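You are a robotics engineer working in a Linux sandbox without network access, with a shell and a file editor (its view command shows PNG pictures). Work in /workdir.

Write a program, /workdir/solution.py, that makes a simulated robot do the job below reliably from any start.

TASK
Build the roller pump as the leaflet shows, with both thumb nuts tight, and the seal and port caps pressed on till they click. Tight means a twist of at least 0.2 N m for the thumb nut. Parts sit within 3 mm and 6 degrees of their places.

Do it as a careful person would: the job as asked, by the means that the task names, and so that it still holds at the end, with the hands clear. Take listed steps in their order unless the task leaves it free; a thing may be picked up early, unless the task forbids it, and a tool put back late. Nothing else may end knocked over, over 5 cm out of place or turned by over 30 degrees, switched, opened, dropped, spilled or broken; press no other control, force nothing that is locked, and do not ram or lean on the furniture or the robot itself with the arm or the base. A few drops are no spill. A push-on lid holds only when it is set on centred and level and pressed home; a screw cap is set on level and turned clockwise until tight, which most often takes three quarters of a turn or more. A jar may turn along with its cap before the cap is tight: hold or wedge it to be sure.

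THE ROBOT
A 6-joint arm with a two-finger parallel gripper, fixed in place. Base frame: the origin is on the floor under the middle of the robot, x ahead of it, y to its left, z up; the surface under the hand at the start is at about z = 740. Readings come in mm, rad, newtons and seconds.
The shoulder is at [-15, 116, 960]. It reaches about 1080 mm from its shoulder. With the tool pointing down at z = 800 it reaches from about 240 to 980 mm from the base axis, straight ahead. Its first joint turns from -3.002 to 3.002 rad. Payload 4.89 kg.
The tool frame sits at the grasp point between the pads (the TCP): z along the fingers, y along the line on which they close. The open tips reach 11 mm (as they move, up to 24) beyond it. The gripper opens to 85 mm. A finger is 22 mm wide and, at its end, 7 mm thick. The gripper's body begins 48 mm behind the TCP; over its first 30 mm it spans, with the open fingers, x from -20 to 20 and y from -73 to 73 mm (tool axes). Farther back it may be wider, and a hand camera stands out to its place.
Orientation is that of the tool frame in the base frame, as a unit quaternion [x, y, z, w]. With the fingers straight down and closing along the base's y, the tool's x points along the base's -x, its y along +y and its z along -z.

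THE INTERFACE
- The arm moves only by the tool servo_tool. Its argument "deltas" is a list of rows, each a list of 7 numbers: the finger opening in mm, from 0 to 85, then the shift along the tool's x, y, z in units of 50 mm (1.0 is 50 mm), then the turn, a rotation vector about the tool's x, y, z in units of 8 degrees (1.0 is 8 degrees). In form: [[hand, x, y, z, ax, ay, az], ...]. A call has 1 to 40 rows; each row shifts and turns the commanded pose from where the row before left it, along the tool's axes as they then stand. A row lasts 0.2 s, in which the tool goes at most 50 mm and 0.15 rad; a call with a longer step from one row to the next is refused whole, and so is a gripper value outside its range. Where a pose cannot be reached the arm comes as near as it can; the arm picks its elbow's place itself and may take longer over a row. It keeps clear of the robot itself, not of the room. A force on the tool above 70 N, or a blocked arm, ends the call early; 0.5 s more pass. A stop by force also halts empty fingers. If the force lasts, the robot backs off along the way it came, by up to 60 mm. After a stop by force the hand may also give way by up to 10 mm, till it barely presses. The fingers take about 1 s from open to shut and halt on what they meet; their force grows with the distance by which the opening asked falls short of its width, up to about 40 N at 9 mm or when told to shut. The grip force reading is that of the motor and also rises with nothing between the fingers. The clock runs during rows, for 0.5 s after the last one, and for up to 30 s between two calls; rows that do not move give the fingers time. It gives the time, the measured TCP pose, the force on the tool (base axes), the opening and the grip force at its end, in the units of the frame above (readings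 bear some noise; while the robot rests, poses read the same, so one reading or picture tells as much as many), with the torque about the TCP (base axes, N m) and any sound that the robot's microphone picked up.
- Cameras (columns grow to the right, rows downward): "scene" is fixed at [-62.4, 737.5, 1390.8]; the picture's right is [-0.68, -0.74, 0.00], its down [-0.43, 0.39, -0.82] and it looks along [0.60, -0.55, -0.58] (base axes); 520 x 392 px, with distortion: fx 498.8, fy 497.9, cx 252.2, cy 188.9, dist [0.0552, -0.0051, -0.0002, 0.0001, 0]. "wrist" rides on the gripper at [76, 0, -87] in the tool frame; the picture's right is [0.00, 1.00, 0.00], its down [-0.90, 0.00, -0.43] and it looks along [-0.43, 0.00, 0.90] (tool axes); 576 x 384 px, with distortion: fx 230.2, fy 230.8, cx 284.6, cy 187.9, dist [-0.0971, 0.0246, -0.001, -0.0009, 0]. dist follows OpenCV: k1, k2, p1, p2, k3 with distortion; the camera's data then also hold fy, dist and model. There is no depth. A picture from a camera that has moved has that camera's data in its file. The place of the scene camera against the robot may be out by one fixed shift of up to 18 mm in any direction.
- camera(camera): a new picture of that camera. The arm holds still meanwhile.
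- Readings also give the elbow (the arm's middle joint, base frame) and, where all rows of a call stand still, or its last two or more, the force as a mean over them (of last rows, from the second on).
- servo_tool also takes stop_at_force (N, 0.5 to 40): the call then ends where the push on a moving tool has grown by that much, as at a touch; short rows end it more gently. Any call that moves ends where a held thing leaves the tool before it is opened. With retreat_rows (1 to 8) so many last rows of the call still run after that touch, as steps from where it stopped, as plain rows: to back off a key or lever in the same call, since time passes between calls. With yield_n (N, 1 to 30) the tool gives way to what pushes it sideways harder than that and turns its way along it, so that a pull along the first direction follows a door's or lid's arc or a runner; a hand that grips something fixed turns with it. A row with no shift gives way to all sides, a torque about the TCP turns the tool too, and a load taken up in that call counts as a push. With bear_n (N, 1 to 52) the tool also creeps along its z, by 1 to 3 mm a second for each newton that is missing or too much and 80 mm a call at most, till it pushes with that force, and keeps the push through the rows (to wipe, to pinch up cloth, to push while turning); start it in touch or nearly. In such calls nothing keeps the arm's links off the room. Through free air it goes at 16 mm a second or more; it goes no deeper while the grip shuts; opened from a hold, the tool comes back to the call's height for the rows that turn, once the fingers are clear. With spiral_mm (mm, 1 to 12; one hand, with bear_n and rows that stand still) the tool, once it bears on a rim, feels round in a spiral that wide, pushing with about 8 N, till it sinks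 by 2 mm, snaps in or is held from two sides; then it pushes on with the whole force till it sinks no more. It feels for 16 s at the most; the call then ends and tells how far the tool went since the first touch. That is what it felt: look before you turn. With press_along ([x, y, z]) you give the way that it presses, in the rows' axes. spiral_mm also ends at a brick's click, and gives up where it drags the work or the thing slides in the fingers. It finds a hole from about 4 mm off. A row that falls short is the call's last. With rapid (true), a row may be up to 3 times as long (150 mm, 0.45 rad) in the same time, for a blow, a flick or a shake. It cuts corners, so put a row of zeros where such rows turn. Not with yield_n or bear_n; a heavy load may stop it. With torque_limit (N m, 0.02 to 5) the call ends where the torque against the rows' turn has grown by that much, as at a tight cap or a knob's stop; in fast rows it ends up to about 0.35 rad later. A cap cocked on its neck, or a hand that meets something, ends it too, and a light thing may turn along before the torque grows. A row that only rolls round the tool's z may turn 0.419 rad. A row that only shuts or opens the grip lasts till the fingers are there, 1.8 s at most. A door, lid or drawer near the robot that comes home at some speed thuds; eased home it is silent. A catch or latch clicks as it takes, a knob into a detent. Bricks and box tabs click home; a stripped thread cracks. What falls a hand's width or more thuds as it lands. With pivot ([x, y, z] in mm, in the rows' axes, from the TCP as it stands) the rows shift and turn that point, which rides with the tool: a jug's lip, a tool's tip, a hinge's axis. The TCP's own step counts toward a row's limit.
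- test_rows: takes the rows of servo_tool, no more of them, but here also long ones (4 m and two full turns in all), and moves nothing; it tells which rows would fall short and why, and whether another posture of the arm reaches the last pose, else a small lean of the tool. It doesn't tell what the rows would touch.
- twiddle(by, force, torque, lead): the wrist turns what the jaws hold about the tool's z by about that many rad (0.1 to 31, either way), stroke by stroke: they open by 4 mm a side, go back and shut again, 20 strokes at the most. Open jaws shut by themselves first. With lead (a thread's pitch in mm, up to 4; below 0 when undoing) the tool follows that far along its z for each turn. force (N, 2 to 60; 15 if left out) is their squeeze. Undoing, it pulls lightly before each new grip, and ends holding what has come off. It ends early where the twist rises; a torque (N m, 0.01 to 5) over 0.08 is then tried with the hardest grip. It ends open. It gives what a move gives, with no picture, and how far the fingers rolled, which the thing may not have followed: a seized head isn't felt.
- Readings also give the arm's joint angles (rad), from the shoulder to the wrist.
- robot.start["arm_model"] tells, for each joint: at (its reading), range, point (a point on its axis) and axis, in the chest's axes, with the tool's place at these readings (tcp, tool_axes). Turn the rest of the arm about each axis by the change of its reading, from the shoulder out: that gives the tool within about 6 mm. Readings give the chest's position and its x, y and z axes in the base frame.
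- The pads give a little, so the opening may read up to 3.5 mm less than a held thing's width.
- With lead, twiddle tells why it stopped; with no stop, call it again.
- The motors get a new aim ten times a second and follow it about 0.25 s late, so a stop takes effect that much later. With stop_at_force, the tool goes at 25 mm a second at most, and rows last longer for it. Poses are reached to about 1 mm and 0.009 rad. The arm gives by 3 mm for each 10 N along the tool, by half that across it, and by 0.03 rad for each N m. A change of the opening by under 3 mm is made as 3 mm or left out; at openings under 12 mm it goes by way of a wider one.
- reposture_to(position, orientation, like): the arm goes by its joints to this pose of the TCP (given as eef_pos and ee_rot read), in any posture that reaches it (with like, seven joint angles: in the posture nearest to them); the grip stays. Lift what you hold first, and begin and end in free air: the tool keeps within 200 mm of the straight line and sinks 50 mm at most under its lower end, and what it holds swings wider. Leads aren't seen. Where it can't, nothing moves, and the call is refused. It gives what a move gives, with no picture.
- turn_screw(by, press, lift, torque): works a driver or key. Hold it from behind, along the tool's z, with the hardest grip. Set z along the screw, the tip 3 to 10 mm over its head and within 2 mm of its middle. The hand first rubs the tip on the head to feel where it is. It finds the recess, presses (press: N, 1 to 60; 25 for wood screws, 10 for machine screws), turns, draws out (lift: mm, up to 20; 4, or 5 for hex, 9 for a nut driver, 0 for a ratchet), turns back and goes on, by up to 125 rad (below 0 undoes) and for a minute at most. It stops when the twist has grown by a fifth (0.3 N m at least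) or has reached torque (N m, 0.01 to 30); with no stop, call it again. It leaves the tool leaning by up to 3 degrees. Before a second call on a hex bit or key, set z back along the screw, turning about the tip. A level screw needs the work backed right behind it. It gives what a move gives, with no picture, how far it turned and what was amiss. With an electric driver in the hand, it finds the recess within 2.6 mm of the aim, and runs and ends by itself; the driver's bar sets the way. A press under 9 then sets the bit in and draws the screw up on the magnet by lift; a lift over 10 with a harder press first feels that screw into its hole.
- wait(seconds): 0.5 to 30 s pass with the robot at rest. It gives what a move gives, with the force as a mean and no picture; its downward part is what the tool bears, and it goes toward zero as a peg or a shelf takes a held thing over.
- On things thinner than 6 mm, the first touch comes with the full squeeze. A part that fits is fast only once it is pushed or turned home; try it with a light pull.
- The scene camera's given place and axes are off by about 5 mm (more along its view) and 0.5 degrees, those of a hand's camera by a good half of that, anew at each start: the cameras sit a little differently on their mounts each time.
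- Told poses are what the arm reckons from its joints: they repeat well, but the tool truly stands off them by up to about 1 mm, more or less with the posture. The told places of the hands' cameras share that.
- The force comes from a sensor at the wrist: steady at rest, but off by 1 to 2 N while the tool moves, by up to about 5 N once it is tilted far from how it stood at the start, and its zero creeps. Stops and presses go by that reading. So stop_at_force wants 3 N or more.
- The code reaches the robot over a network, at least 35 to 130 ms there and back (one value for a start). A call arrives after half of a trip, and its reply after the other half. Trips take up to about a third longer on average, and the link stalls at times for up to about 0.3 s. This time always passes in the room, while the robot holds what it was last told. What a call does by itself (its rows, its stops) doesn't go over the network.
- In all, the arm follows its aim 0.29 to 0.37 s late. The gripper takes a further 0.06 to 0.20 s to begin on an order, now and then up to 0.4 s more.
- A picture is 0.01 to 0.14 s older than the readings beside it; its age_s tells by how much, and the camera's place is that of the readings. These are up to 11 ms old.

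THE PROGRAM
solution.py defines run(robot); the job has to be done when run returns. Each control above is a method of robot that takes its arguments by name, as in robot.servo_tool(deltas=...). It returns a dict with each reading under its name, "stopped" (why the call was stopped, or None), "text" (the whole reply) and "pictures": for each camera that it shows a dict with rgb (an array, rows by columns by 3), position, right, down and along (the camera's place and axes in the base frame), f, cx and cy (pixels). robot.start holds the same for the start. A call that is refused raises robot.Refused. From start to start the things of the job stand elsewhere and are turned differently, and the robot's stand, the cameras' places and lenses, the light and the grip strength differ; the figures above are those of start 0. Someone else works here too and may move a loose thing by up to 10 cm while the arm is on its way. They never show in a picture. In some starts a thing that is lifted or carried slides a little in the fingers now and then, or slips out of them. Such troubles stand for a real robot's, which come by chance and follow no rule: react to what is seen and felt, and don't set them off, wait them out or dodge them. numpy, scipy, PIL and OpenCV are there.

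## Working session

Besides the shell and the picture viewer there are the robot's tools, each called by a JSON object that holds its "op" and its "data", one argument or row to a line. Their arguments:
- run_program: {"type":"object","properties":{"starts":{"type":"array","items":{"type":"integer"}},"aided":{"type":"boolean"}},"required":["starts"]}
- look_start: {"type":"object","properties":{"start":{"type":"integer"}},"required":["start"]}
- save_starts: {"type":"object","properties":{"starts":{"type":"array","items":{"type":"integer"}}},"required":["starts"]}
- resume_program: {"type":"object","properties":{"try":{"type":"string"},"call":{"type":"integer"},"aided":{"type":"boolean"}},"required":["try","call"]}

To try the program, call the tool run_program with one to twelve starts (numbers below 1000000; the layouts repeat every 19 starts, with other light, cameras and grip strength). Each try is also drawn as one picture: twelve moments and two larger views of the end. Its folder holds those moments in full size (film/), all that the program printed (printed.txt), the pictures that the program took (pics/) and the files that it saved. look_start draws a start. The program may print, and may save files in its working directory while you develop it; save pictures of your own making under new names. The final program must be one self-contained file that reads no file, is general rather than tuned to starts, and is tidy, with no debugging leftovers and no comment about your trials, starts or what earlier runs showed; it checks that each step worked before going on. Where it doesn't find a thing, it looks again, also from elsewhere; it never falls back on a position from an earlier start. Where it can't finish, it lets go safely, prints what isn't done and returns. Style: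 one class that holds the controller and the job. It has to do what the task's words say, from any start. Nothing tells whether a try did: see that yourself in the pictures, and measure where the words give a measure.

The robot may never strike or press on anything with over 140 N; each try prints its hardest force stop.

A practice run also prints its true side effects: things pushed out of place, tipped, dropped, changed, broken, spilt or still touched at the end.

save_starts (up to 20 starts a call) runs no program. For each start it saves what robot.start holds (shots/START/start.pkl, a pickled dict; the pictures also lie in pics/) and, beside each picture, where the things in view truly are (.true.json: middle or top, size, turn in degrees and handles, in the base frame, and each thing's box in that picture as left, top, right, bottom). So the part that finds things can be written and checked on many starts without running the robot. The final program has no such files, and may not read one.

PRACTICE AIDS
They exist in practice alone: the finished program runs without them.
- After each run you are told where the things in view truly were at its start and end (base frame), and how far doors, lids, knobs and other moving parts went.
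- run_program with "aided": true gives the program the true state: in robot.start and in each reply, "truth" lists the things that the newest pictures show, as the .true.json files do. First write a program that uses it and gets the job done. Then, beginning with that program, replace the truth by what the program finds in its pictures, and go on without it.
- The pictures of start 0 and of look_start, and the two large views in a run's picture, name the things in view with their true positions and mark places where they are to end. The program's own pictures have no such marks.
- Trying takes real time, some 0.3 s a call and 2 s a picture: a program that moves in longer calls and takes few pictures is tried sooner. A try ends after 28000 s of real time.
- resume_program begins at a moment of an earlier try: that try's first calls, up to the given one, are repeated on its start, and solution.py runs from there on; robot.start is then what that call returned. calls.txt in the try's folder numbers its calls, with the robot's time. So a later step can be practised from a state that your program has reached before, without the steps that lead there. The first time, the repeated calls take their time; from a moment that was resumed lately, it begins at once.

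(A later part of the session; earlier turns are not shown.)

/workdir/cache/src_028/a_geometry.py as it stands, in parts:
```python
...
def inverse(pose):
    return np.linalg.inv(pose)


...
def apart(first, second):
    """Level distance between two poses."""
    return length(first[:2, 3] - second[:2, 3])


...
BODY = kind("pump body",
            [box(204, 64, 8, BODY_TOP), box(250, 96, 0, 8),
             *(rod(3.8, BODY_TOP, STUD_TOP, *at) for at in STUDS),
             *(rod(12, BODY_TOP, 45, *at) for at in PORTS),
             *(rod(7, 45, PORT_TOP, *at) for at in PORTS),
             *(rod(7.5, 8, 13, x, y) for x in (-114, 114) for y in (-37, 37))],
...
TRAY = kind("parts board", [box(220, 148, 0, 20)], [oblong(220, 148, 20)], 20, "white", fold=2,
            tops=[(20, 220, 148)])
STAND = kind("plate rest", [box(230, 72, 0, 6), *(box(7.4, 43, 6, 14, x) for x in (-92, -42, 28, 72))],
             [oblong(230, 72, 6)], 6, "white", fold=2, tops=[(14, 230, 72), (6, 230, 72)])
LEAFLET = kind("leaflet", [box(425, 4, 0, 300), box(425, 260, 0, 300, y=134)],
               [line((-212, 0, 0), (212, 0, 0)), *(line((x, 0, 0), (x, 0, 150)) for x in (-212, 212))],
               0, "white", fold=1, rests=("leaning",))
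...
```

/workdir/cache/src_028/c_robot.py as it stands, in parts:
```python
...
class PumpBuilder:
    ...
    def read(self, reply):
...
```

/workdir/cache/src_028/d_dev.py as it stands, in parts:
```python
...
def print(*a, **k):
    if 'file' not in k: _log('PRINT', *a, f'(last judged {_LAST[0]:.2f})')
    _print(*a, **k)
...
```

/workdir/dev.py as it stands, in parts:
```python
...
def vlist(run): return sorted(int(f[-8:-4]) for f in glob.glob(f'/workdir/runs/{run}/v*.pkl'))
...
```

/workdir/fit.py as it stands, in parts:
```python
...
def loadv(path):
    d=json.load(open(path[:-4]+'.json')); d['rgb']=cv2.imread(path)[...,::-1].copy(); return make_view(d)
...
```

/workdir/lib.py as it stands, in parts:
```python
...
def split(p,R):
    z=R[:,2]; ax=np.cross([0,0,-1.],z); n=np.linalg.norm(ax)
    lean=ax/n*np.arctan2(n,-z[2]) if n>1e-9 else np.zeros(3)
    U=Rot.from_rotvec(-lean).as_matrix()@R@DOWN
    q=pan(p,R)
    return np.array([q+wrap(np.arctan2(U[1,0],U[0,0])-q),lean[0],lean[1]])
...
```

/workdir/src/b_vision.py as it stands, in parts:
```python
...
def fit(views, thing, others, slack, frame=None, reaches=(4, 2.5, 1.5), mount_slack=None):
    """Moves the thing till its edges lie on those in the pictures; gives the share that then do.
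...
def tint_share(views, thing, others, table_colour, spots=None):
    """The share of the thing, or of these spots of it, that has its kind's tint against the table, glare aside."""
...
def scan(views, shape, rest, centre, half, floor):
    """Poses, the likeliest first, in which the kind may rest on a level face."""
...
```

```bash
cd /workdir && cat src/b_vision.py
```

```text
# ---------------------------------------------------------------- pictures

SURE, LIKELY, FAINT = 0.62, 0.41, 0.27  # shares of a thing's edges that show in the pictures
ODDS = {"inverted": 0.95, "askew": 0.9}  # rests that need more proof than the others
VIVID = 2  # tints bear less grain than brightness, so their edges count for so much more
TINTS = {  # ranges of log(red / green), log(green / blue) and log(green), each against the table's
    "blue": ((-1, -0.03), (-1, -0.1), (-2, 1)), "white": ((-0.2, 0.25), (-0.25, 0.2), (0.15, 2)),
    "grey": ((-0.25, 0.25), (-0.3, 0.22), (-2, 2)), "dark": ((-0.2, 0.2), (-0.2, 0.2), (-4, 0.2)),
    "red": ((0.45, 2), (-0.3, 0.4), (-3, 1)), "green": ((-2, -0.12), (-0.1, 1), (-2, 1)),
    "bronze": ((0.14, 0.8), (0.12, 0.8), (-2, 1)), "brass": ((-0.05, 0.45), (0.1, 1.2), (-2, 2)),
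    "yellow": ((-0.05, 0.4), (0.4, 2.5), (-0.6, 2))}


def make_view(picture, tool, opening, mount):
    """A wrist picture with the camera's pose, corrected by the pose of its mount."""
    left, _, right = np.linalg.svd(np.array([picture[axis] for axis in ("right", "down", "along")]).T)
    told = shifted(*picture["position"])
    told[:3, :3] = left @ right
    rgb = cv2.GaussianBlur(np.asarray(picture["rgb"], np.float32), (0, 0), 0.6)
    grey = rgb.mean(2, keepdims=True)
    return Record(told=told, pose=told @ mount, image=rgb, vivid=grey + VIVID * (rgb - grey),
                  size=np.array(rgb.shape[1::-1]), focus=np.array([picture["f"], picture["fy"]]),
                  centre=np.array([picture["cx"], picture["cy"]]), dist=picture["dist"],
                  hand=Record(kind=hand_kind(round(opening)), pose=tool), free=None)


def project(view, points):
    """Pixels of the points; those out of the lens's field land far outside the picture."""
    local = carry(inverse(view.pose), points)
    x, y = (local[..., i] / np.maximum(local[..., 2], 1e-3) for i in (0, 1))
    k1, k2, p1, p2, k3 = view.dist
    r2 = x * x + y * y
    bulge = np.where(r2 < 4, 1 + r2 * (k1 + r2 * (k2 + r2 * k3)), 9)
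    x, y = (x * bulge + 2 * p1 * x * y + p2 * (r2 + 2 * x * x),
            y * bulge + 2 * p2 * x * y + p1 * (r2 + 2 * y * y))
    return (np.stack([x, y], -1) * view.focus + view.centre).clip(-1e4, 1e4)


def sample(image, pixels):
    return cv2.remap(image, pixels.astype(np.float32), None, cv2.INTER_LINEAR)


def visible(view, points, things, own=None):
    """Which points the view shows, hidden neither by the hand nor by the things."""
    pixels, eye = project(view, points), view.pose[:3, 3]
    seen = ((pixels > 4) & (pixels < view.size - 5)).all(1)
    for thing in [view.hand, *things]:
        back = inverse(thing.pose)
        if seen.any() and (thing is view.hand or
                           length(thing.pose[:3, 3] - points[seen]).min() < thing.kind.reach + 120):
            seen[seen] = ~solid_between(thing.kind.solids, carry(back, points[seen]), carry(back, eye),
                                        -1.0 if thing is own else 0.5 if thing is view.hand else -0.6)
    return seen


def free_pixels(view):
    """A picture that is 1 where the hand doesn't hide the scene."""
    if view.free is None:
        view.free = np.zeros(view.size[::-1], np.float32)
        view.free[3:-3, 3:-3] = 1
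        for solid in view.hand.kind.solids:
            corners = project(view, carry(view.hand.pose, skin([solid], 20)))
            hull = cv2.convexHull(corners[(np.abs(corners) < 1200).all(1)].astype(np.int32))
            cv2.fillConvexPoly(view.free, hull, 0)
        view.free = cv2.erode(view.free, np.ones((7, 7)))
    return view.free


def outline(thing, eye):
    """Points and directions of the thing's edges, with the flanks of its rods as the eye sees them.

    The flanks of a lying steel rod mirror the table; what shows is the band that mirrors the room."""
    local, up = carry(inverse(thing.pose), eye), thing.pose[2, :3]
    edges = [thing.kind.edges]
    if thing.kind.underside:
        edges = edges + thing.kind.underside if abs(up[2]) < 0.6 else edges if local[2] > 0 else thing.kind.underside[:1]
    for x, y, z, radius, _, half, is_round in thing.kind.solids:
        sight = complex(local[0] - x, local[1] - y)
        steel = radius <= 6 and thing.kind is not BODY
        if is_round and (steel or not thing.kind.fold) and half > 3 and abs(sight) > 2 * radius:
            middle, spread = np.angle(sight), np.arccos(radius / abs(sight))
            if steel and abs(up[2]) < 0.6:
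                middle, spread = np.angle(sight / abs(sight) + complex(*up[:2]) / length(up[:2])), 0.75
            for angle in (middle - spread, middle + spread):
                at = x + radius * np.cos(angle), y + radius * np.sin(angle)
                edges.append(line((*at, z - half + 1), (*at, z + half - 1)))
    edges = np.vstack(edges)
    return carry(thing.pose, edges[:, :3]), edges[:, 3:] @ thing.pose[:3, :3].T


def match_edges(view, thing, others, reach):
    """Looks across each visible edge of the thing, as far as reach pixels, for an edge in the picture.

    Gives the points, the pixels by which each is off, the edge's strength from 0 to 1, how the
    pixel moves with the point, and how much of the edge each point stands for."""
    points, directions = outline(thing, view.pose[:3, 3])
    seen = visible(view, points, [thing, *others], thing)
    if not seen.any():
        return np.zeros((0, 9))
    points, pixels = points[seen], project(view, points[seen])
    along = project(view, points + 0.1 * directions[seen]) - pixels
    scale = length(along) * 10
    along /= length(along)[:, None] + 1e-9
    across = along[:, ::-1] * [1, -1]
    steps = np.arange(-reach - 1, reach + 1.01, 0.25)
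    track = pixels[:, None] + steps[:, None] * across[:, None]
    before, profile, after = (sample(view.vivid, track + k * along[:, None]) for k in (-0.8, 0, 0.8))
    profile = (before + profile + after) / 3
    slope = length(profile[:, 4:] - profile[:, :-4])
    askew = length(after - before)[:, 2:-2] / 1.6
    steps = steps[2:-2]
    peaks = slope * (slope >= np.roll(slope, 1, 1)) * (slope >= np.roll(slope, -1, 1)) * (askew < 0.7 * slope)
    peaks[:, :2] = peaks[:, -2:] = 0
    best = (np.sqrt(peaks) * np.exp(-0.5 * (steps / reach) ** 2)).argmax(1).clip(2, len(steps) - 3)
    rows = np.arange(len(points))
    low, top, high = (slope[rows, best + k] for k in (-2, 0, 2))
    off = steps[best] + 0.5 * np.clip(0.5 * (low - high) / np.minimum(low - 2 * top + high, -1e-6), -1, 1)
    pull = np.stack([((project(view, points + 0.1 * axis) - pixels) * across).sum(1) * 10
                     for axis in np.eye(3)], 1)
    return np.c_[points, off, np.clip((peaks[rows, best] - 3) / 9, 0, 1), pull, scale]


def fit(views, thing, others, slack, frame=None, reaches=(4, 2.5, 1.5), mount_slack=None):
    """Moves the thing till its edges lie on those in the pictures; gives the share that then do.

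    slack says how far it may be off: three shifts and three turns, in the frame (by default the
    thing's place with the base's axes). With mount_slack the camera's mount is fitted too."""
    if not views:
        return 0.0
    frame = shifted(*thing.pose[:3, 3]) if frame is None else frame
    slack = np.r_[slack, [0] * 6 if mount_slack is None else mount_slack] + 1e-6
    moved = np.zeros(12)
    for reach in reaches:
        matches = [match_edges(view, thing, others, reach) for view in views]
        levers = []
        for view, match in zip(views, matches):
            for pose, sign in ((frame, 1), (view.pose, -1)):
                pull = sign * match[:, 5:8] @ pose[:3, :3]
                levers.append(np.hstack([pull, np.cross(carry(inverse(pose), match[:, :3]), pull)]))
        levers = np.hstack([np.vstack(levers[::2]), np.vstack(levers[1::2])])
        matches = np.vstack(matches)
        off, strength = matches[:, 3], matches[:, 4]
        if len(off) < 8:
            return 0.0
        step = np.zeros(12)
        for _ in range(6):
            weight = strength / (1 + ((off - levers @ step) / (0.3 * reach)) ** 2)
            step = np.linalg.solve(levers.T @ (weight[:, None] * levers) + np.diag(slack ** -2.0),
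                                   levers.T @ (weight * off) - moved / slack ** 2)
        moved += step
        thing.pose = frame @ shifted(*step[:3]) @ turned(*step[3:6]) @ inverse(frame) @ thing.pose
        if mount_slack is not None:
            for view in views:
                view.pose = view.pose @ shifted(*step[6:9]) @ turned(*step[9:])
    hits = strength * (np.abs(off - levers @ step) < 1.0)
    normals = matches[:, 5:7] / (length(matches[:, 5:7]) + 1e-9)[:, None] * np.sqrt(matches[:, 8:])
    shown, expected = normals.T @ (hits[:, None] * normals), normals.T @ normals + np.eye(2)
    return np.sqrt(max(np.linalg.det(shown), 0) / np.linalg.det(expected))


def colours(views, points, things, own=None):
    """The colours that the views show at the points."""
    found = [np.zeros((0, 3))]
    for view in views:
        seen = visible(view, points, things, own)
        if seen.any():
            found.append(sample(view.image, project(view, points[seen])[None])[0])
    return np.vstack(found)


def tint_share(views, thing, others, table_colour, spots=None):
    """The share of the thing, or of these spots of it, that has its kind's tint against the table, glare aside."""
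    spots = carry(thing.pose, thing.kind.spots if spots is None else spots)
    found = colours(views, spots, [thing, *others], thing)
    if (found.max(1) < 245).sum() > 0.15 * len(found):
        found = found[found.max(1) < 245]
    if len(found) < 5:
        return 0.0
    red, green, blue = np.log((found + 4) / (table_colour + 4)).T
    tints, (low, high) = np.c_[red - green, green - blue, green], np.transpose(TINTS[thing.kind.colour])
    return ((low < tints) & (tints < high)).all(1).mean()


def sheen(views, thing, others):
    """Slides a lying steel rod along its band, a bright one or, on white, a very dark one.
    Gives how plainly that band runs all along the rod and ends with it."""
    radius, long = thing.kind.solids[0, 3], int(thing.kind.height)
    axis = carry(thing.pose, np.arange(-14, long + 15)[:, None] * UP)
    steps, gap = np.arange(-radius - 4, radius + 4.1, 0.5)[:, None], int(1.5 * radius + 1)
    total, weights = np.full(len(axis), 0.5), np.ones(len(axis))
    for view in views:
        across = unit(np.cross(thing.pose[:3, 2], view.pose[:3, 3] - middle_of(thing)))
        crest = axis + radius * np.cross(across, thing.pose[:3, 2])
        seen = visible(view, crest, others)
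        if seen[16:-16].sum() > 8:
            shades = sample(view.image, project(view, crest[:, None] + steps * across)).mean(2)
            sides = shades[:, gap:-gap] - np.array([shades[:, :-2 * gap], shades[:, 2 * gap:]])
            ridges = np.hstack([sides.min(0), -0.25 * sides.max(0)])
            levels = np.median(ridges[16:-16][seen[16:-16]], 0)
            ridge = ridges[:, max(levels.argmax() - 1, 0):levels.argmax() + 2].max(1) / max(levels.max(), 12)
            weight = seen * levels.max().clip(8, 40)
            total, weights = total + weight * np.clip(2 * ridge - 0.2, 0, 1), weights + weight
    bands = np.lib.stride_tricks.sliding_window_view(total / weights, long + 17)
    covered = bands[:, 8:-8].sum(1)
    slide = int(np.median(np.nonzero(covered > covered.max() - 0.7)))
    thing.pose = thing.pose @ shifted(z=slide - 6)
    return bands[slide, 10:-10].mean() - max(bands[slide, :5].mean(), bands[slide, -5:].mean())


def edge_field(views, low, shape, cell, z):
    """The direction of the edges on which the views agree in a level plane, as doubled angles."""
    total, weights = np.zeros(shape, np.complex64), np.zeros(shape, np.float32)
    for view in views:
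        eye = view.pose[:3, 3]
        height = eye[2] - z
        centre = eye[:2] + 0.5 * height * view.pose[:2, 2]
        first, last = (np.clip((centre + k * 1.3 * height - low) / cell, 0, shape).astype(int) for k in (-1, 1))
        if (last - first < 8).any():
            continue
        x, y = np.meshgrid(*(low[i] + cell * np.arange(first[i], last[i]) for i in (0, 1)), indexing="ij")
        pixels = project(view, np.stack([x, y, z + 0 * x], -1))
        flat = cv2.GaussianBlur(sample(view.vivid, pixels), (0, 0), 0.5)
        slope = (cv2.Sobel(flat, -1, 0, 1) + 1j * cv2.Sobel(flat, -1, 1, 0)) / 8
        direction = (slope ** 2).sum(2) / ((np.abs(slope) ** 2).sum(2) + 3.5 ** 2)
        weight = sample(free_pixels(view), pixels) * (
            1e4 / ((x - eye[0]) ** 2 + (y - eye[1]) ** 2 + height ** 2)) ** 3
        window = np.s_[first[0]:last[0], first[1]:last[1]]
        total[window] += weight * direction
        weights[window] += weight
    return total / (weights + 1e-6)


def plan_view(shape, rest):
    """The height at which a resting thing shows best from above, and its edges there as complex numbers."""
    resting = rest_pose(shape, rest)
    points, directions = outline(Record(kind=shape, pose=resting), 1e4 * UP)
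    level = {"lying": resting[2, 3] + 3, "edgewise": 2 * resting[2, 3], "inverted": shape.height}.get(rest, shape.face)
    if shape is NUT and rest == "lying":
        level = 2 * resting[2, 3] - 3
        knurl = np.vstack([line((-3, y, level), (3, y, level)) for y in range(-12, 13, 3)])
        points, directions = np.vstack([points, knurl[:, :3]]), np.vstack([directions, knurl[:, 3:]])
    near = (np.abs(points[:, 2] - level) < (4.5 if rest == "lying" else 1)) & (length(directions[:, :2]) > 0.6)
    return level, points[near, :2] @ [1, 1j], directions[near, :2] @ [1, 1j]


def scan(views, shape, rest, centre, half, floor):
    """Poses, the likeliest first, in which the kind may rest on a level face."""
    resting, (level, points, directions) = rest_pose(shape, rest), plan_view(shape, rest)
    radius = np.abs(points).max()
    cell = 1.0 if radius < 25 else 1.5 if radius < 70 else 2.5
    margin = int(radius / cell) + 3
    low = centre - half - margin * cell
    size = tuple(2 * (np.asarray(half) / cell + margin).astype(int) + 1)
    field = edge_field(views, low, size, cell, floor + level)
    padded = [cv2.getOptimalDFTSize(n) for n in size]
    spectrum = cv2.dft(np.pad(np.dstack([field.real, field.imag]),
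                              [(0, padded[0] - size[0]), (0, padded[1] - size[1]), (0, 0)]))
    fold = {"lying": 1 if shape.fold else 2, "edgewise": 2}.get(rest, shape.fold)
    first, span = (-2.3, 1.5) if rest == "leaning" else (0.0, TURN / fold if fold else 0.0)
    yaws = first + np.linspace(0, span, int(span * radius / cell / 2) + 1, False)
    inner = np.s_[margin:size[0] - margin, margin:size[1] - margin]
    best, best_yaw = np.zeros(field[inner].shape), np.zeros(field[inner].shape)
    for yaw in yaws:
        at, doubled = points * np.exp(1j * yaw) / cell, -np.exp(2j * (np.angle(directions) + yaw))
        pattern = np.zeros((*padded, 2), np.float32)
        np.add.at(pattern, (np.rint(at.real).astype(int), np.rint(at.imag).astype(int)),
                  np.c_[doubled.real, doubled.imag] / len(at))
        score = cv2.idft(cv2.mulSpectrums(spectrum, cv2.dft(pattern), 0, conjB=True),
                         flags=cv2.DFT_SCALE)[inner][..., 0]
        best_yaw[score > best] = yaw
        best = np.maximum(best, score)
    window = np.ones((2 * int(3 + radius / cell / 4) + 1,) * 2)
    rows, columns = np.nonzero((best > 0.25) & (best >= cv2.dilate(best, window)))
    order = np.argsort(-best[rows, columns])[:200]
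    return [shifted(*(low + cell * np.array([i + margin, j + margin])), floor)
            @ turned(z=best_yaw[i, j]) @ resting for i, j in zip(rows[order], columns[order])]


def nearest_views(views, thing, count):
    middle = middle_of(thing)
    return sorted(views, key=lambda view: length(view.pose[:3, 3] - middle))[:count]


def has_tint(views, thing, others, table_colour):
    """A quick test of whether the thing may be there at all."""
    return tint_share(nearest_views(views, thing, 4), thing, others, table_colour) > 0.12


def best_views(views, thing, others, count):
    """Of the views nearest to the thing, so many that show it well."""
    spots, views = carry(thing.pose, thing.kind.spots), nearest_views(views, thing, 7)
    shown = [visible(view, spots, others).mean() for view in views]
    return [view for view, share in zip(views, shown) if share > max(0.1, 0.5 * max(shown))][:count]


def is_double(thing, others):
    """Whether the thing's middle lies in a rod of about its own girth that belongs to one of the others."""
    for other in others:
        solids = other.kind.solids
        rods = solids[(solids[:, 6] > 0) & (np.abs(solids[:, 3] - thing.kind.solids[0, 3]) < 2.5)]
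        if len(rods) and solid_distance(rods, carry(inverse(other.pose), middle_of(thing)[None]))[0] < 1.5:
            return True
    return False


def judge(views, thing, others, table_colour, slack=2.0):
    """Fits a resting thing to the views that show it best; gives how sure it is that it is there."""
    loose = thing.rest == "askew" and len(views) > 1
    views = best_views(views, thing, others, 3 + loose)
    if len(views) < 1 + 2 * loose:
        return 0.0
    slacks = [slack, slack, slack * loose, 0.05 * slack * loose, 0.05 * slack * loose, 0.1]
    share = fit(views, thing, others, slacks, shifted(*middle_of(thing)),
                (2.5, 1.5, 1.5) if slack < 3 else (6, 4, 2.5, 1.5) if slack < 5 else (12, 9, 6, 4, 2.5, 1.5))
    if thing.kind in (ROLLER, DOWEL) and abs(thing.pose[2, 2]) < 0.6:
        plain = max(0.2, sheen(views, thing, others))
        share = max(share, fit(views, thing, others, slacks, shifted(*middle_of(thing)), (2.5, 1.5)))
        share = 0.92 * plain * np.sqrt(share)
    if is_double(thing, others):
        return 0.0
    return share * ODDS.get(thing.rest, 1.0) * min(1.0, 3 * tint_share(views, thing, others, table_colour))


def look_alikes(thing):
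    """Copies of the thing in its own pose and in those in which it has much the same outline."""
    shape, ways, lies = thing.kind, [(thing.pose, thing.rest)], abs(thing.pose[2, 2]) < 0.6
    if shape in (BUSHING, SEAL, NUT, CAP) and lies:
        middle = shifted(*middle_of(thing))
        ways.append((middle @ turned(z=TURN / 4) @ inverse(middle) @ thing.pose, thing.rest))
    if shape in (NUT, CAP):
        flip = shifted(z=2 * shape.solids[0, 2] if lies else shape.height) @ DOWN
        ways += [(pose @ flip, {"upright": "inverted", "inverted": "upright"}.get(rest, rest)) for pose, rest in ways]
    return [Record(kind=shape, pose=pose, rest=rest) for pose, rest in ways]


def identify(views, thing, others, table_colour, slack=2.0):
    """Gives the thing the pose, rest and share of that of its look-alikes which the views bear out best.
    A cap whose mouth is up shows all the edges of an upright one too."""
    copies = look_alikes(thing)
    for copy in copies:
        copy.share = judge(views, copy, others, table_colour, slack)
    vars(thing).update(vars(max(copies, key=lambda copy: copy.share + 0.04 * (copy is copies[0])
                                + 0.13 * (copy.kind is CAP and copy.pose[2, 2] < -0.6))))


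def floors(shape, things, table):
    """The level faces on which the kind may rest: the table, then the tops of the things."""
    yield None, table, None
    for thing in things:
        for height, *size in thing.kind.tops if thing.pose[2, 2] > 0.99 else ():
            yield thing, thing.pose[2, 3] + height, np.array(size) / 2
        if thing.kind is TRAY and shape is DOWEL:
            yield thing, thing.pose[2, 3] + TRAY_POCKET, np.array([100, 64])


def is_over(thing, support, size):
    return support is None or (np.abs(carry(inverse(support.pose), middle_of(thing))[:2]) < size).all()


def overlap(thing, others):
    """How deep the thing and the others would reach into each other."""
    return -distance(others, carry(thing.pose, np.vstack([thing.kind.spots, thing.kind.solids[:, :3]]))).min()


def distinct(found):
    """The surest of the finds, without those that take up the same room."""
    best = []
    for thing in sorted(found, key=lambda thing: -thing.share):
        if thing.share > FAINT and overlap(thing, best) < 0.5:
            best.append(thing)
    return best


def likely_rests(shape):
    """A plate that has fallen may stand on its long edge, but not on its end."""
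    return ["edgewise" if shape.tops and rest == "lying" else rest for rest in shape.rests]


def detect(views, shape, wanted, known, region, table, table_colour, is_credible):
    """What may be things of a kind in the region (its corners), clear of the known ones; the surest first.
    The search ends when as many as wanted are sure, but for kinds that look much alike upside down."""
    found, enough = [], np.inf if "inverted" in shape.rests else wanted
    for rest, (support, z, size) in product(likely_rests(shape), list(floors(shape, known, table))):
        low, high = region
        if support is not None:
            extent = np.abs(support.pose[:2, :2]) @ size
            low, high = np.maximum(low, support.pose[:2, 3] - extent), np.minimum(high, support.pose[:2, 3] + extent)
        if (high <= low).any() or sum(thing.share > SURE for thing in found) >= enough:
            continue
        in_pocket = support is not None and support.kind is TRAY and z < support.pose[2, 3] + TRAY.height - 1
        others = [thing for thing in known if not (in_pocket and thing is support)]
        seeds = (Record(kind=shape, pose=pose, rest=rest)
                 for pose in scan(views, shape, rest, (low + high) / 2, (high - low) / 2, z))
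        seeds = (seed for seed in seeds if is_over(seed, support, size) and overlap(seed, others) < 1.5 + (rest == "lying"))
        for thing in islice((seed for seed in islice(seeds, 60) if has_tint(views, seed, known, table_colour)), wanted + 11):
            identify(views, thing, known, table_colour)
            if thing.share > FAINT and is_credible(thing):
                found.append(thing)
    return distinct(found)


def is_supported(thing, others, table, play):
    """Whether the thing touches something without sinking into it, give or take the play."""
    points = points_of(thing)
    gaps = np.minimum(distance(others, points), points[:, 2] - table)
    return gaps.min() < play and np.percentile(gaps, 25) > -play and points[:, 2].min() > table - play


def level_off(thing, known, table):
    """Gives a thing that seems askew the plain rest that it all but has, on the face right under it."""
    axis, middle, shape = thing.pose[:3, 2], middle_of(thing), thing.kind
    for rest, (support, z, size) in product(likely_rests(shape), list(floors(shape, known, table))):
        resting = rest_pose(shape, rest)
        tilt = np.cross(axis, unit(axis * [1, 1, 0] + 1e-9) if rest in ("lying", "edgewise") else resting[:3, 2])
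        sunk = z + carry(resting, shape.solids[0, :3])[2] - middle[2]
        if (abs(axis[2] - resting[2, 2]) < 0.5 and length(tilt) * shape.reach < 3 and is_over(thing, support, size)
                and abs(sunk) < (4 if rest == "lying" else 2)):
            thing.rest, thing.pose = rest, shifted(*middle + sunk * UP) @ turned(*tilt) @ shifted(*-middle) @ thing.pose
            return


def detect_askew(views, shape, known, region, table, table_colour, places):
    """What may be things of a kind that lean on others, hang from them or stick in one of these places."""
    low, high = region
    seeds, found = [(place, "upright") for place in places], []
    props = [thing for thing in known if thing.kind is not LEAFLET]
    for rest, level in product(likely_rests(shape), range(3, 110, 10)):
        things = (Record(kind=shape, pose=pose)
                  for pose in scan(views, shape, rest, (low + high) / 2, (high - low) / 2, table + level))
        things = islice((thing for thing in things if is_supported(thing, props, table, 4 + shape.reach / 4)), 30)
        seeds += islice(((thing.pose, rest) for thing in things if has_tint(views, thing, known, table_colour)), 3)
    for seed, rest in seeds:
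        frame = shifted(*carry(seed, shape.solids[0, :3]))
        frame = frame @ turned(z=np.arctan2(*seed[1::-1, 2 if rest == "lying" else 0]))
        for tilt in ((0, 0), (0, 0.4), (0, -0.4), (0.4, 0), (-0.4, 0))[:3 if rest == "lying" else 5]:
            thing = Record(kind=shape, rest="askew", pose=frame @ turned(*tilt) @ inverse(frame) @ seed)
            if judge(views, thing, known, table_colour, slack=5) > FAINT:
                identify(views, thing, known, table_colour, slack=3)
                if is_supported(thing, props, table, 3) or any(apart(thing.pose, place) < 8 for place in places):
                    level_off(thing, known, table)
                    found.append(thing)
    return distinct(found)
```

```bash
cd /workdir && cat t27.py; cat lg.sh; cat build.py; ls runs | tail -30
```

```text
# body/fixture detection in the first high views of all dev runs
from ep import *
runs=sorted(d for d in os.listdir('runs') if d>'022' and len(vlist(d))>6)
for run in runs[int(sys.argv[1])::2]:
    V=[loadv(run,n) for n in vlist(run)[:6]]; tc=np.median(np.vstack([v.image[150:210,150:420] for v in V]),(0,1)); o=[]
    for K in (BODY,):
        T=[Record(kind=K,pose=p) for p in scan(V,K,'upright',np.array([740.,100]),np.array([400,720]),740)[:6]]
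        for t in T: t.share=fit(V,t,[],[5,5,0,0,0,.05],reaches=(6,4,2.5,2)); t.tint=tint_share(V,t,[],tc)
        T.sort(key=lambda t:-t.share); t=T[0]; r,g,b=np.log((colours(V,carry(t.pose,K.spots),[t],t)+4)/(tc+4)).T
        o.append(f"{[(round(float(t.share),2),round(float(t.tint),2)) for t in T[:2]]} {np.median([r-g,g-b,g],1)}")
    print(run[-2:],tc.astype(int),*o,flush=True)
#!/bin/bash
# lg.sh RUN [from-step [to-step]]
awk -v a="${2:--1}" -v b="${3:-99}" 'BEGIN{s=-1} /==== step/{s=$5} /^(Traceback|  |$|During)/{next} {if(s>=a&&s<=b)print}' runs/$1/dev.log | grep -v "==== step\|\['stops so far[^']*'\]\|heard: thud\|check_held slid 0.0\|set_down lost 0" | sed 's/  */ /g; s/ roll [-0-9.]* span [0-9]*//; s/ [0-9]*s\]/]/; s/; trying again//; s/stops so far[^,]*, the hardest at [0-9]* N//; s/(the readings are from after the stop); the commanded pose is now the measured one//; s/\. / /g; s/\.\]/]/g' | cut -c1-${W:-170}
import sys,base64,pickle
src=''.join(open(f'/workdir/src/{n}.py').read() for n in ('a_geometry','b_vision','c_robot'))
a=dict(x.split('=') if '=' in x else (x,1) for x in sys.argv[1:])
if a:
    st=''
    if 'state' in a:
        run,i=a['state'].split(':'); raw=open(f'/workdir/runs/{run}/state{i}.pkl','rb').read(); st=base64.b64encode(raw).decode(); print('resume',run,'call',pickle.loads(raw)['n'])
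    src+=open('/workdir/src/d_dev.py').read()+f"\n_STATE={st!r}\n_STOP=[{a.get('stop','')}]\n_DROP=[{a.get('drop','0,0')}]\n"
    if 'special' in a: src+=open(a['special']).read()
open('/workdir/solution.py','w').write(src); compile(src,'s','exec')
024_start42
024_start43
024_start44
024_start45
024_start46
024_start47
024_start49
025_start51
025_start52
026_start53
026_start54
026_start55
027_start56
027_start57
027_start58
027_start59
027_start60
027_start61
027_start62
027_start63
027_start64
027_start65
028_start66
028_start67
028_start68
028_start69
028_start70
028_start71
028_start72
028_start73
```

```bash
cd /workdir && cat > t28.py <<'EOF'
# body/leaflet detection with mount slack
from ep import *
import copy
runs=sorted(d for d in os.listdir('runs') if d>'022' and len(vlist(d))>5)
for run in runs[int(sys.argv[1])::2]:
    V=[loadv(run,n) for n in vlist(run)[:6]]; tc=np.median(np.vstack([v.image[150:210,150:420] for v in V]),(0,1)); o=[]
    c,h=np.array([740.,100]),np.array([400,720])
    for K in (BODY,LEAFLET):
        T=[Record(kind=K,pose=p) for p in scan(V,K,K.rests[0],c,h,740)[:6]]
        for t in T:
            W=[copy.copy(v) for v in V]
            t.share=fit(W,t,[],[5,5,0,0,0,.05],None,(8,6,4,2.5,2),[4,4,3,.01,.01,.01]); t.tint=tint_share(W,t,[],tc)
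        T.sort(key=lambda t:-t.share*(t.tint>.4)); t=T[0]
        c,h=t.pose[:2,3]+[210,0],np.array([150,450])
        o.append(f"{[(round(float(t.share),2),round(float(t.tint),2)) for t in T[:2]]}")
    print(run[-2:],*o,flush=True)
EOF
export OMP_NUM_THREADS=1; (python3 t28.py 0 > /tmp/a0 2>&1 & python3 t28.py 1 > /tmp/a1 2>&1; wait); cat /tmp/a0 /tmp/a1
```

```text
t0 [(0.91, 0.88), (0.26, 0.05)] [(0.84, 0.49), (0.38, 0.54)]
13 [(0.78, 0.79), (0.2, 0.02)] [(0.84, 0.67), (0.19, 0.44)]
t6 [(0.88, 0.8), (0.3, 0.0)] [(0.88, 0.64), (0.42, 0.71)]
t2 [(0.88, 0.83), (0.31, 0.0)] [(0.92, 0.25), (0.42, 0.24)]
23 [(0.92, 0.84), (0.25, 0.0)] [(0.95, 0.51), (0.61, 0.7)]
27 [(0.86, 0.87), (0.28, 0.04)] [(0.85, 0.48), (0.35, 0.41)]
29 [(0.89, 0.8), (0.26, 0.04)] [(0.89, 0.55), (0.37, 0.7)]
33 [(0.84, 0.86), (0.17, 0.0)] [(0.92, 0.61), (0.69, 0.72)]
35 [(0.86, 0.8), (0.28, 0.44)] [(0.86, 0.62), (0.46, 0.24)]
38 [(0.91, 0.88), (0.26, 0.06)] [(0.87, 0.58), (0.48, 0.68)]
40 [(0.85, 0.85), (0.2, 0.03)] [(0.9, 0.55), (0.56, 0.58)]
43 [(0.86, 0.84), (0.24, 0.46)] [(0.88, 0.6), (0.55, 0.38)]
45 [(0.91, 0.86), (0.32, 0.05)] [(0.77, 0.53), (0.36, 0.67)]
47 [(0.89, 0.82), (0.34, 0.0)] [(0.9, 0.52), (0.47, 0.4)]
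51 [(0.81, 0.85), (0.24, 0.0)] [(0.71, 0.66), (0.0, 0.28)]
53 [(0.88, 0.82), (0.26, 0.48)] [(0.9, 0.47), (0.69, 0.65)]
55 [(0.89, 0.82), (0.28, 0.05)] [(0.91, 0.6), (0.0, 0.65)]
67 [(0.9, 0.82), (0.28, 0.05)] [(0.89, 0.59), (0.7, 0.71)]
69 [(0.9, 0.9), (0.26, 0.53)] [(0.87, 0.62), (0.25, 0.74)]
71 [(0.89, 0.89), (0.16, 0.0)] [(0.73, 0.57), (0.55, 0.73)]
73 [(0.91, 0.85), (0.29, 0.45)] [(0.85, 0.51), (0.45, 0.25)]
12 [(0.88, 0.9), (0.27, 0.51)] [(0.81, 0.67), (0.67, 0.81)]
t2 [(0.88, 0.82), (0.3, 0.52)] [(0.93, 0.3), (0.22, 0.35)]
t7 [(0.9, 0.85), (0.34, 0.07)] [(0.75, 0.5), (0.17, 0.41)]
22 [(0.91, 0.88), (0.31, 0.05)] [(0.92, 0.5), (0.6, 0.67)]
24 [(0.87, 0.86), (0.23, 0.04)] [(0.85, 0.57), (0.58, 0.32)]
28 [(0.87, 0.79), (0.32, 0.0)] [(0.93, 0.55), (0.41, 0.79)]
30 [(0.88, 0.83), (0.33, 0.04)] [(0.91, 0.4), (0.15, 0.53)]
34 [(0.88, 0.84), (0.25, 0.5)] [(0.77, 0.57), (0.56, 0.42)]
37 [(0.87, 0.88), (0.3, 0.49)] [(0.88, 0.55), (0.18, 0.03)]
39 [(0.91, 0.81), (0.38, 0.0)] [(0.85, 0.56), (0.28, 0.69)]
42 [(0.92, 0.81), (0.19, 0.04)] [(0.94, 0.59), (0.54, 0.75)]
44 [(0.89, 0.81), (0.31, 0.0)] [(0.89, 0.6), (0.48, 0.71)]
46 [(0.87, 0.86), (0.28, 0.04)] [(0.87, 0.59), (0.51, 0.74)]
49 [(0.89, 0.86), (0.31, 0.05)] [(0.94, 0.54), (0.47, 0.7)]
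52 [(0.89, 0.91), (0.21, 0.0)] [(0.8, 0.51), (0.52, 0.64)]
54 [(0.86, 0.83), (0.29, 0.45)] [(0.85, 0.58), (0.39, 0.29)]
66 [(0.9, 0.8), (0.27, 0.0)] [(0.95, 0.52), (0.48, 0.7)]
68 [(0.84, 0.83), (0.31, 0.04)] [(0.89, 0.42), (0.22, 0.54)]
70 [(0.82, 0.85), (0.18, 0.02)] [(0.87, 0.63), (0.1, 0.56)]
72 [(0.86, 0.84), (0.26, 0.51)] [(0.78, 0.52), (0.77, 0.46)]
```

```bash
cd /workdir && for s in 66 67 68 69 70 72 73; do echo "== $s"; grep -n "####\|EDGEWISE\|drag\|70 N\|blocked" runs/028_start$s/dev.log | grep -v "stops so far" | cut -c1-200 | head -20; done; cat s3.py; cat src/d_dev.py
```

```text
== 66
== 67
5:[75 124s] #### scenario edgewise cam ring
11:[107 232s] EDGEWISE cam ring edgewise [520.  79. 767.] 0.81  tilt 90 (truth d [-0.  0.  1.] tilt 90)
46:[254 522s] drag True cam ring edgewise [486.  98. 767.] 0.81 F [0.3, 0.3, -0.4]
75:[360 762s] #### KNOCK 28
== 68
6:[79 171s] #### scenario edgewise cover
81:[466 991s] #### KNOCK 40
== 69
9:[89 188s] #### scenario edgewise cover
15:[120 266s] EDGEWISE cover edgewise [821. -32. 767.] 0.32  tilt 90 (truth d [-3. -0.  0.] tilt 90)
25:[172 378s]    reply servo_tool [] ['stopped in row 2: the force on the tool passed its limit at 70 N (the readings are from after the stop); the commanded pose is now the measured one'] w 0.0 F [-1
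106:[515 1102s] #### KNOCK 48
182:[749 1587s] drag True cover edgewise [779. -32. 767.] 0.63 F [0.2, -0.9, -0.1]
== 70
5:[73 130s] #### scenario edgewise cover
== 72
== 73

def _edgewise(s, k):
    global ways_to_rest
    real = ways_to_rest; t = max((t for t in s.loose if t.kind is k), key=lambda t: t.share)
    if s.obstacles(t): return
    _log('#### scenario edgewise', k.name)
    try:
        b = s.best_pose([(tips_at(t.pose[:3, 3] + 9.5 * UP, y, l, 0, 55), 0) for y in s.headings(t, 2) for l in (0.78, -0.78)], 69, 1.2, 45)
        if not b: return
        s.pick(t, b[0], 55, 69)
        ways_to_rest = lambda sh, h: [w for w in real(sh, h) if w[0] == 'lying']
        s.set_down()
        face = carry(t.pose, skin([k.solids[0] * [1, 1, 1, 1, 1, 0, 1]], 2)); w = 2 * k.solids[0, 5]
        b = s.best_pose([(pinch(face, w, c * t.pose[:3, 2], l, 0, 14), 0) for c in (1, -1) for l in (0.78, -0.78)], w + 16, 1.2, 45)
        if not b: return
        s.misses.append(middle_of(t)); s.pick(t, b[0], w, w + 16); s.misses = []
        ways_to_rest = lambda sh, h: [('edgewise', p) for p in (rest_pose(sh, 'edgewise') @ turned(z=a) for a in (0, np.pi)) if (p @ h)[2, 2] < -0.5]
        s.set_down(); ways_to_rest = real
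        _log('EDGEWISE', _p(t), _tr(t)); s.lost = []; s.lose(t); s.look_for_lost()
    except (RuntimeError, s.robot.Refused) as e:
        ways_to_rest = real; _log('SCEN FAIL', repr(e)); s.recover()
    finally: ways_to_rest = real
_stock, _do2 = PumpBuilder.take_stock, PumpBuilder.do
def _st(s):
    _stock(s)
    if _RNG.random() < 0.7: _edgewise(s, (CAM_RING, COVER)[_RNG.integers(2)])
def _knock(s, job):
    if job is LEAFLET_STEPS[8] and 'knock' not in _DONE and _RNG.random() < 0.6:
        _DONE['knock'] = a = _RNG.uniform(0.4, 1.3); _log('#### KNOCK', round(np.degrees(a)))
        tool = s.over_pump(carry(s.body.pose, [0, 0, 103]), 26, 20); s.move(tool); s.settle(tool, [0, 0, 24]); s.set_hand(0)
        s.move(s.aim @ turned(z=a * -np.sign(posture(s.shoulder, s.aim).roll))); s.set_hand(26); s.rise(20); s.strayed.add('roller')
    return _do2(s, job)
PumpBuilder.take_stock, PumpBuilder.do = _st, _knock


# ======================= DEV HOOKS (not in the final program) =======================
import pickle as _pk, base64 as _b64, traceback as _tb, time as _time, sys as _sys
np.set_printoptions(precision=2, suppress=True, linewidth=220)
_KN = {k.name: k for k in (*PARTS, BODY, TRAY, STAND, LEAFLET)}
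_KNOWN = ['time','eef_pos','ee_rot','force','moment','opening','gripper_force','joint angles','elbow',"joints allow a turn about the tool's z of",'chest position','chest axes','stopped','mean force']
_LOG = open('dev.log', 'w')
def _log(*a):
    print(f"[{_R.n} {_R.t:.0f}s]", *a, file=_LOG, flush=True)
class _Robot:
    def __init__(s, r, n): s._r = r; s.n = n; s.t = 0; s.start = r.start; s.truth = None; s.Refused = r.Refused
    def __getattr__(s, k):
        f = getattr(s._r, k)
        def g(**kw):
            if k == 'servo_tool' and _ARM and len(kw) == 1 and len(kw['deltas']) >= 6 and kw['deltas'][0][0] == 0: kw = _drop(kw['deltas'])
            s.n += 1; r = f(**kw); s.t = r.get('time', s.t)
            if k == 'camera': s.truth = r.get('truth')
            else:
                x = [l for l in r['text'].split('\n') if l.split(':')[0] not in _KNOWN and 'changed by as much' not in l and 'stops so far' not in l]
                if 'bear_n' in kw or k != 'servo_tool': x.append(r['eef_pos'])
                if r['stopped'] and 'stop_at_force' not in kw and not x: x = [r['stopped']]
                if x: _log('   reply', k, [q for q in kw if q != 'deltas'], x, 'w', r['opening'], 'F', r['force'])
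            return r
        return g
def _wrap(name, after):
    f = getattr(PumpBuilder, name)
    def g(self, *a, **k):
        r = f(self, *a, **k); m = after(self, r, *a, **k)
        if m: _log(name, m)
        return r
    setattr(PumpBuilder, name, g)
def _p(t): return f"{t.kind.name}{'' if getattr(t,'rest','upright')=='upright' else ' '+t.rest} {middle_of(t).round(0)} {getattr(t,'share',0):.2f}"
_VIEWS = []
def _ph(s, v):
    _VIEWS.append(_R.n)
    _pk.dump(dict(told=v.told, pose=v.pose, rgb=v.image.round().clip(0,255).astype(np.uint8), tool=s.tool, opening=s.reading['opening'], truth=_R.truth,
                  held=s.held and (s.held.thing.kind.name, s.held.offset), things=[(t.kind.name, t.pose) for t in s.fixed + s.loose]), open(f'v{_R.n:04d}.pkl', 'wb'))
_wrap('photo', _ph)

_wrap('calibrate', lambda s, r, v: f"body {s.body.pose[:3,3]} {np.degrees(yaw_of(s.body.pose)):.2f} mount {s.mount[:3,3]} {rotation_of(s.mount)*1000} colour {s.table_colour}")
_wrap('get_bearings', lambda s, r: ' | '.join(_p(t) for t in s.fixed))
def _tr(t):
    tr = [q for q in _R.truth or [] if t.kind.name.split()[-1] in q['name']]
    c = carry(t.pose, [0, 0, t.kind.height / 2]); q = min(tr, key=lambda q: length(q['centre'] - c), default=None)
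    return f" tilt {np.degrees(np.arccos(t.pose[2,2].clip(-1,1))):.0f}" + (f" (truth d {(q['centre']-c).round(0)} tilt {q.get('tilt',0)})" if q else '')
_wrap('survey', lambda s, r, c, g, sought=None, least=0: f"{c.round(0)} {len(g[0])*len(g[1])} spots for {sought and sought.name}, {len(s.loose)} loose, lacking {[k.name for k in PARTS if s.lacking(k)]}: " + ' | '.join(_p(t) for t in s.loose if t.share < 0.55 or t.rest != 'upright'))
_wrap('plan_grip', lambda s, r, t: _p(t) + (' NONE' if r is None else f" lean {np.degrees(np.arccos(min(1,-r[0][2,2]))):.0f} roll {posture(s.shoulder,r[0]).roll:.2f} span {posture(s.shoulder,r[0]).span:.0f} w {r[1]} +{r[2]-r[1]} tool in thing {(inverse(t.pose)@r[0])[:3,3].round(1)}"))
_wrap('pick', lambda s, r, t, *a: f"share {_LAST[0]:.2f} w {s.held.width} offset {s.held.offset[:3,3].round(1)}")
def _ch(s, r, v):
    t = s.held.thing; tr = [q for q in _R.truth or [] if t.kind.name.split()[-1] in q['name'] and length(np.array(q['centre']) - t.pose[:3,3]) < 70]
    tr = min(tr, key=lambda q: length(np.array(q['centre']) - carry(t.pose, [0,0,t.kind.height/2])), default=None)
    return f"slid {r:.1f}" + (f" truth d {((tr['centre']-carry(t.pose,[0,0,t.kind.height/2]))@s.tool[:3,:3]).round(1)} tilt {tr.get('tilt',0)}" if tr else '')
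_wrap('check_held', _ch)
_wrap('insert', lambda s, r, j: f"foot {s.held.thing.pose[2,3]-s.table:.1f} (release {j.release}) off {(s.held.thing.pose-s.place_of(j))[:2,3].round(1)} F {s.reading['force']}")
_wrap('feel_top', lambda s, r, *a: f"{r:.1f} for {a[2]:.1f}")
_wrap('push', lambda s, r, *a: f"click {s.clicked} at {r:.1f} for {a[0]:.1f} peak {_PEAK[0]:.0f} side {_PEAK[1]:.0f}")
_wrap('look_into_ring', lambda s, r, side: f"{len(r)} rotor {np.degrees(yaw_of(inverse(s.body.pose)@s.rotor().pose)):.1f}")
_wrap('pocket_is_full', lambda s, r, j: f"{r}")
_wrap('set_down', lambda s, r: f'lost {len(s.lost)}')
_wrap('look_closer', lambda s, r, t, *a: _p(t) + _tr(t))
_wrap('drag', lambda s, r, t: f'{r} ' + _p(t) + f" F {s.reading['force']}")
_ARM, _RNG, _DONE = {}, np.random.default_rng(), {}
def _drop(rows):
    if _ARM['skip']:
        _ARM['skip'] -= 1; return dict(deltas=rows)
    n, w = len(rows), min(85, _ARM['w'] + 5)
    cut = int({'early': _RNG.integers(1, 6), 'mid': n * _RNG.uniform(0.3, 0.8), 'late': max(1, n - _RNG.integers(4, 11)), 'hover': 0}[_ARM['mode']])
    cut = min(cut, 28); _log('FORCED DROP', _ARM['mode'], cut, 'of', n); _ARM.clear()
    return dict(deltas=rows[:cut] + [[w, *r[1:]] for r in rows[cut:cut + 3]] + [[w] + [0] * 6] * 2 + [[0] * 7] * 6)
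_insert = PumpBuilder.insert
def _ins(s, job):
    i = [j is job for j in LEAFLET_STEPS].index(True)
    if _RNG.random() < _DROP[i > 11] * (1 if job.kind is not ROLLER else 0.6) and i not in _DONE:
        _DONE[i] = 1; mode = _RNG.choice(['early', 'mid', 'late', 'hover'], p=[0.15, 0.25, 0.5, 0.1])
        _ARM.update(mode=mode, w=s.held.width, skip=0)
        if mode == 'hover':
            _ARM.clear(); ch = s.check_held
            def once(v):
                del s.check_held; r = ch(v); _ARM.update(mode=mode, w=s.held.width, skip=0); s.follow([s.aim] * 6); return r
            s.check_held = once
    return _insert(s, job)
PumpBuilder.insert = _ins
_PEAK, _LAST = [0, 0], [0]
_read, _judge, _do = PumpBuilder.read, judge, PumpBuilder.do
def _rd(s, r):
    if r['force'][2] > _PEAK[0]: _PEAK[:] = r['force'][2], length(r['force'][:2])
    if s.held and r['opening'] < s.held.width - 4: _log('LOST', s.held.thing.kind.name, 'at', carry(inverse(s.body.pose), r['eef_pos']).round(0), 'in body; body', s.body.pose[:2, 3].round(0))
    return _read(s, r)
PumpBuilder.read = _rd
def judge(*a, **k):
    _LAST[0] = _judge(*a, **k); return _LAST[0]
_print = print
def print(*a, **k):
    if 'file' not in k: _log('PRINT', *a, f'(last judged {_LAST[0]:.2f})')
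    _print(*a, **k)
def _pack(t): return {k: (v.name if k == 'kind' else v) for k, v in vars(t).items()}
def _dodo(s, job):
    i = [j is job for j in LEAFLET_STEPS].index(True); _PEAK[:] = 0, 0
    _log(f'==== step {i} {job.kind.name}')
    _pk.dump(dict(n=_R.n, i=i, aim=s.aim, hand=s.hand, mount=s.mount, table=s.table, table_colour=s.table_colour, shoulder=s.shoulder, reading={k: v for k, v in s.reading.items() if k not in ('pictures', 'truth')},
                  fixed=[_pack(t) for t in s.fixed], loose=[_pack(t) for t in s.loose]), open(f'state{i}.pkl', 'wb'))
    if i in _STOP: raise SystemExit
    return _do(s, job)
PumpBuilder.do = _dodo
_run = run
def run(robot):
    global _R
    st = _pk.loads(_b64.b64decode(_STATE)) if _STATE else None
    _R = _Robot(robot, st['n'] if st else 0)
    try:
        if not st: return _run(_R)
        _R.start = dict(st['reading'], arm_model={'point': [[60, 0, 0]]})
        s = PumpBuilder(_R)
        for k in ('aim', 'hand', 'mount', 'table', 'table_colour', 'shoulder'): setattr(s, k, st[k])
        s.fixed, s.loose = ([Record(**dict(t, kind=_KN[t['kind']])) for t in st[k]] for k in ('fixed', 'loose'))
        s.body, s.to_do = s.fixed[0], list(LEAFLET_STEPS[st['i']:])
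        if '_special' in globals(): return _special(s)
        s.get_bearings = s.take_stock = lambda: None
        s.build()
    except SystemExit: pass
    except BaseException:
        _log(_tb.format_exc()); _print(_tb.format_exc()[-900:])
    finally: _log('END')
```

```bash
cd /workdir && cat > t29.py <<'EOF'
# tray/stand/leaflet detection after calibration
from ep import *
runs=sorted(d for d in os.listdir('runs') if d>'022' and len(vlist(d))>25)
for run in runs[int(sys.argv[1])::2]:
    V=[loadv(run,n) for n in vlist(run)[:6]]; tc=np.median(np.vstack([v.image[150:210,150:420] for v in V]),(0,1)); o=[]
    L=loadv(run,vlist(run)[22]); m=inverse(L.told)@L.pose
    for v in V: v.pose=v.told@m
    import re
    tc=np.array([float(x) for x in re.search(r'colour \[([^\]]*)\]',open(f'runs/{run}/dev.log').read()).group(1).split()])
    c,h=np.array([740.,100]),np.array([400,720])
    for K in (TRAY,STAND):
        T=[Record(kind=K,pose=p) for p in scan(V,K,K.rests[0],c,h,740)[:6]]
        for t in T:
            t.share=fit(V,t,[],[5,5,0,0,0,.05],None,(8,6,4,2.5,2)); t.tint=tint_share(V,t,[],tc)
        T.sort(key=lambda t:-t.share*min(1,3*t.tint)); t=T[0]
        T=[t]+[u for u in T if apart(u.pose,t.pose)>5]
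        o.append(f"{[(round(float(t.share),2),round(float(t.tint),2)) for t in T[:2]]}")
    print(run[-2:],*o,flush=True)
EOF
export OMP_NUM_THREADS=1; (python3 t29.py 0 > /tmp/a0 2>&1 & python3 t29.py 1 > /tmp/a1 2>&1; wait); cat /tmp/a0 /tmp/a1
```

```text
t0 [(0.99, 0.67), (0.36, 0.43)] [(0.87, 0.61), (0.54, 0.54)]
13 [(0.98, 0.74), (0.33, 0.27)] [(0.94, 0.62), (0.52, 0.7)]
t6 [(0.98, 0.78), (0.27, 0.32)] [(0.96, 0.63), (0.31, 0.65)]
t2 [(0.98, 0.59), (0.29, 0.53)] [(0.97, 0.59), (0.48, 0.3)]
23 [(0.99, 0.73), (0.31, 0.68)] [(0.97, 0.59), (0.37, 0.67)]
27 [(0.98, 0.8), (0.45, 0.71)] [(0.96, 0.63), (0.52, 0.54)]
29 [(0.99, 0.82), (0.31, 0.18)] [(0.98, 0.55), (0.45, 0.75)]
33 [(0.97, 0.79), (0.33, 0.37)] [(0.95, 0.62), (0.51, 0.71)]
35 [(0.98, 0.81), (0.26, 0.33)] [(0.91, 0.53), (0.43, 0.76)]
38 [(0.99, 0.85), (0.26, 0.7)] [(0.96, 0.63), (0.47, 0.83)]
40 [(0.98, 0.84), (0.27, 0.55)] [(0.97, 0.6), (0.4, 0.78)]
43 [(0.99, 0.77), (0.28, 0.42)] [(0.95, 0.61), (0.42, 0.76)]
45 [(0.99, 0.82), (0.32, 0.52)] [(0.97, 0.62), (0.4, 0.38)]
47 [(0.98, 0.85), (0.5, 0.36)] [(0.97, 0.64), (0.41, 0.81)]
51 [(0.98, 0.8), (0.25, 0.32)] [(0.89, 0.69), (0.51, 0.82)]
53 [(0.97, 0.56), (0.3, 0.28)] [(0.93, 0.55), (0.36, 0.36)]
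55 [(0.97, 0.76), (0.4, 0.16)] [(0.97, 0.61), (0.38, 0.75)]
67 [(0.98, 0.83), (0.37, 0.32)] [(0.98, 0.61), (0.44, 0.76)]
69 [(0.97, 0.77), (0.44, 0.08)] [(0.94, 0.56), (0.44, 0.7)]
Traceback (most recent call last):
  File "/workdir/t29.py", line 9, in <module>
    tc=np.array([float(x) for x in re.search(r'colour \[([^\]]*)\]',open(f'runs/{run}/dev.log').read()).group(1).split()])
                                   ^^^^^^^^^^^^^^^^^^^^^^^^^^^^^^^^^^^^^^^^^^^^^^^^^^^^^^^^^^^^^^^^^^^^^^^^^^
AttributeError: 'NoneType' object has no attribute 'group'
12 [(0.96, 0.76), (0.44, 0.52)] [(0.95, 0.57), (0.44, 0.83)]
t2 [(0.99, 0.59), (0.29, 0.49)] [(0.98, 0.58), (0.39, 0.44)]
t7 [(0.99, 0.81), (0.27, 0.33)] [(0.96, 0.57), (0.36, 0.73)]
22 [(0.99, 0.79), (0.28, 0.36)] [(0.96, 0.59), (0.39, 0.68)]
24 [(0.98, 0.81), (0.26, 0.4)] [(0.96, 0.6), (0.46, 0.75)]
28 [(0.98, 0.8), (0.43, 0.25)] [(0.95, 0.65), (0.39, 0.7)]
30 [(0.98, 0.65), (0.41, 0.51)] [(0.97, 0.62), (0.39, 0.56)]
34 [(0.97, 0.76), (0.35, 0.49)] [(0.95, 0.65), (0.34, 0.64)]
37 [(0.98, 0.58), (0.31, 0.19)] [(0.9, 0.57), (0.42, 0.63)]
39 [(0.98, 0.77), (0.39, 0.26)] [(0.98, 0.6), (0.38, 0.75)]
42 [(0.99, 0.77), (0.23, 0.36)] [(0.94, 0.55), (0.41, 0.76)]
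44 [(0.98, 0.78), (0.27, 0.45)] [(0.96, 0.67), (0.36, 0.65)]
46 [(0.98, 0.81), (0.25, 0.61)] [(0.9, 0.66), (0.31, 0.79)]
49 [(0.98, 0.8), (0.45, 0.51)] [(0.96, 0.61), (0.4, 0.69)]
52 [(0.97, 0.72), (0.4, 0.35)] [(0.95, 0.57), (0.51, 0.27)]
54 [(0.98, 0.82), (0.25, 0.51)] [(0.92, 0.53), (0.45, 0.76)]
66 [(0.98, 0.82), (0.4, 0.28)] [(0.98, 0.65), (0.39, 0.8)]
68 [(0.94, 0.65), (0.42, 0.56)] [(0.95, 0.61), (0.57, 0.32)]
70 [(0.97, 0.79), (0.26, 0.1)] [(0.95, 0.63), (0.54, 0.8)]
72 [(0.97, 0.77), (0.32, 0.5)] [(0.96, 0.6), (0.35, 0.67)]
```

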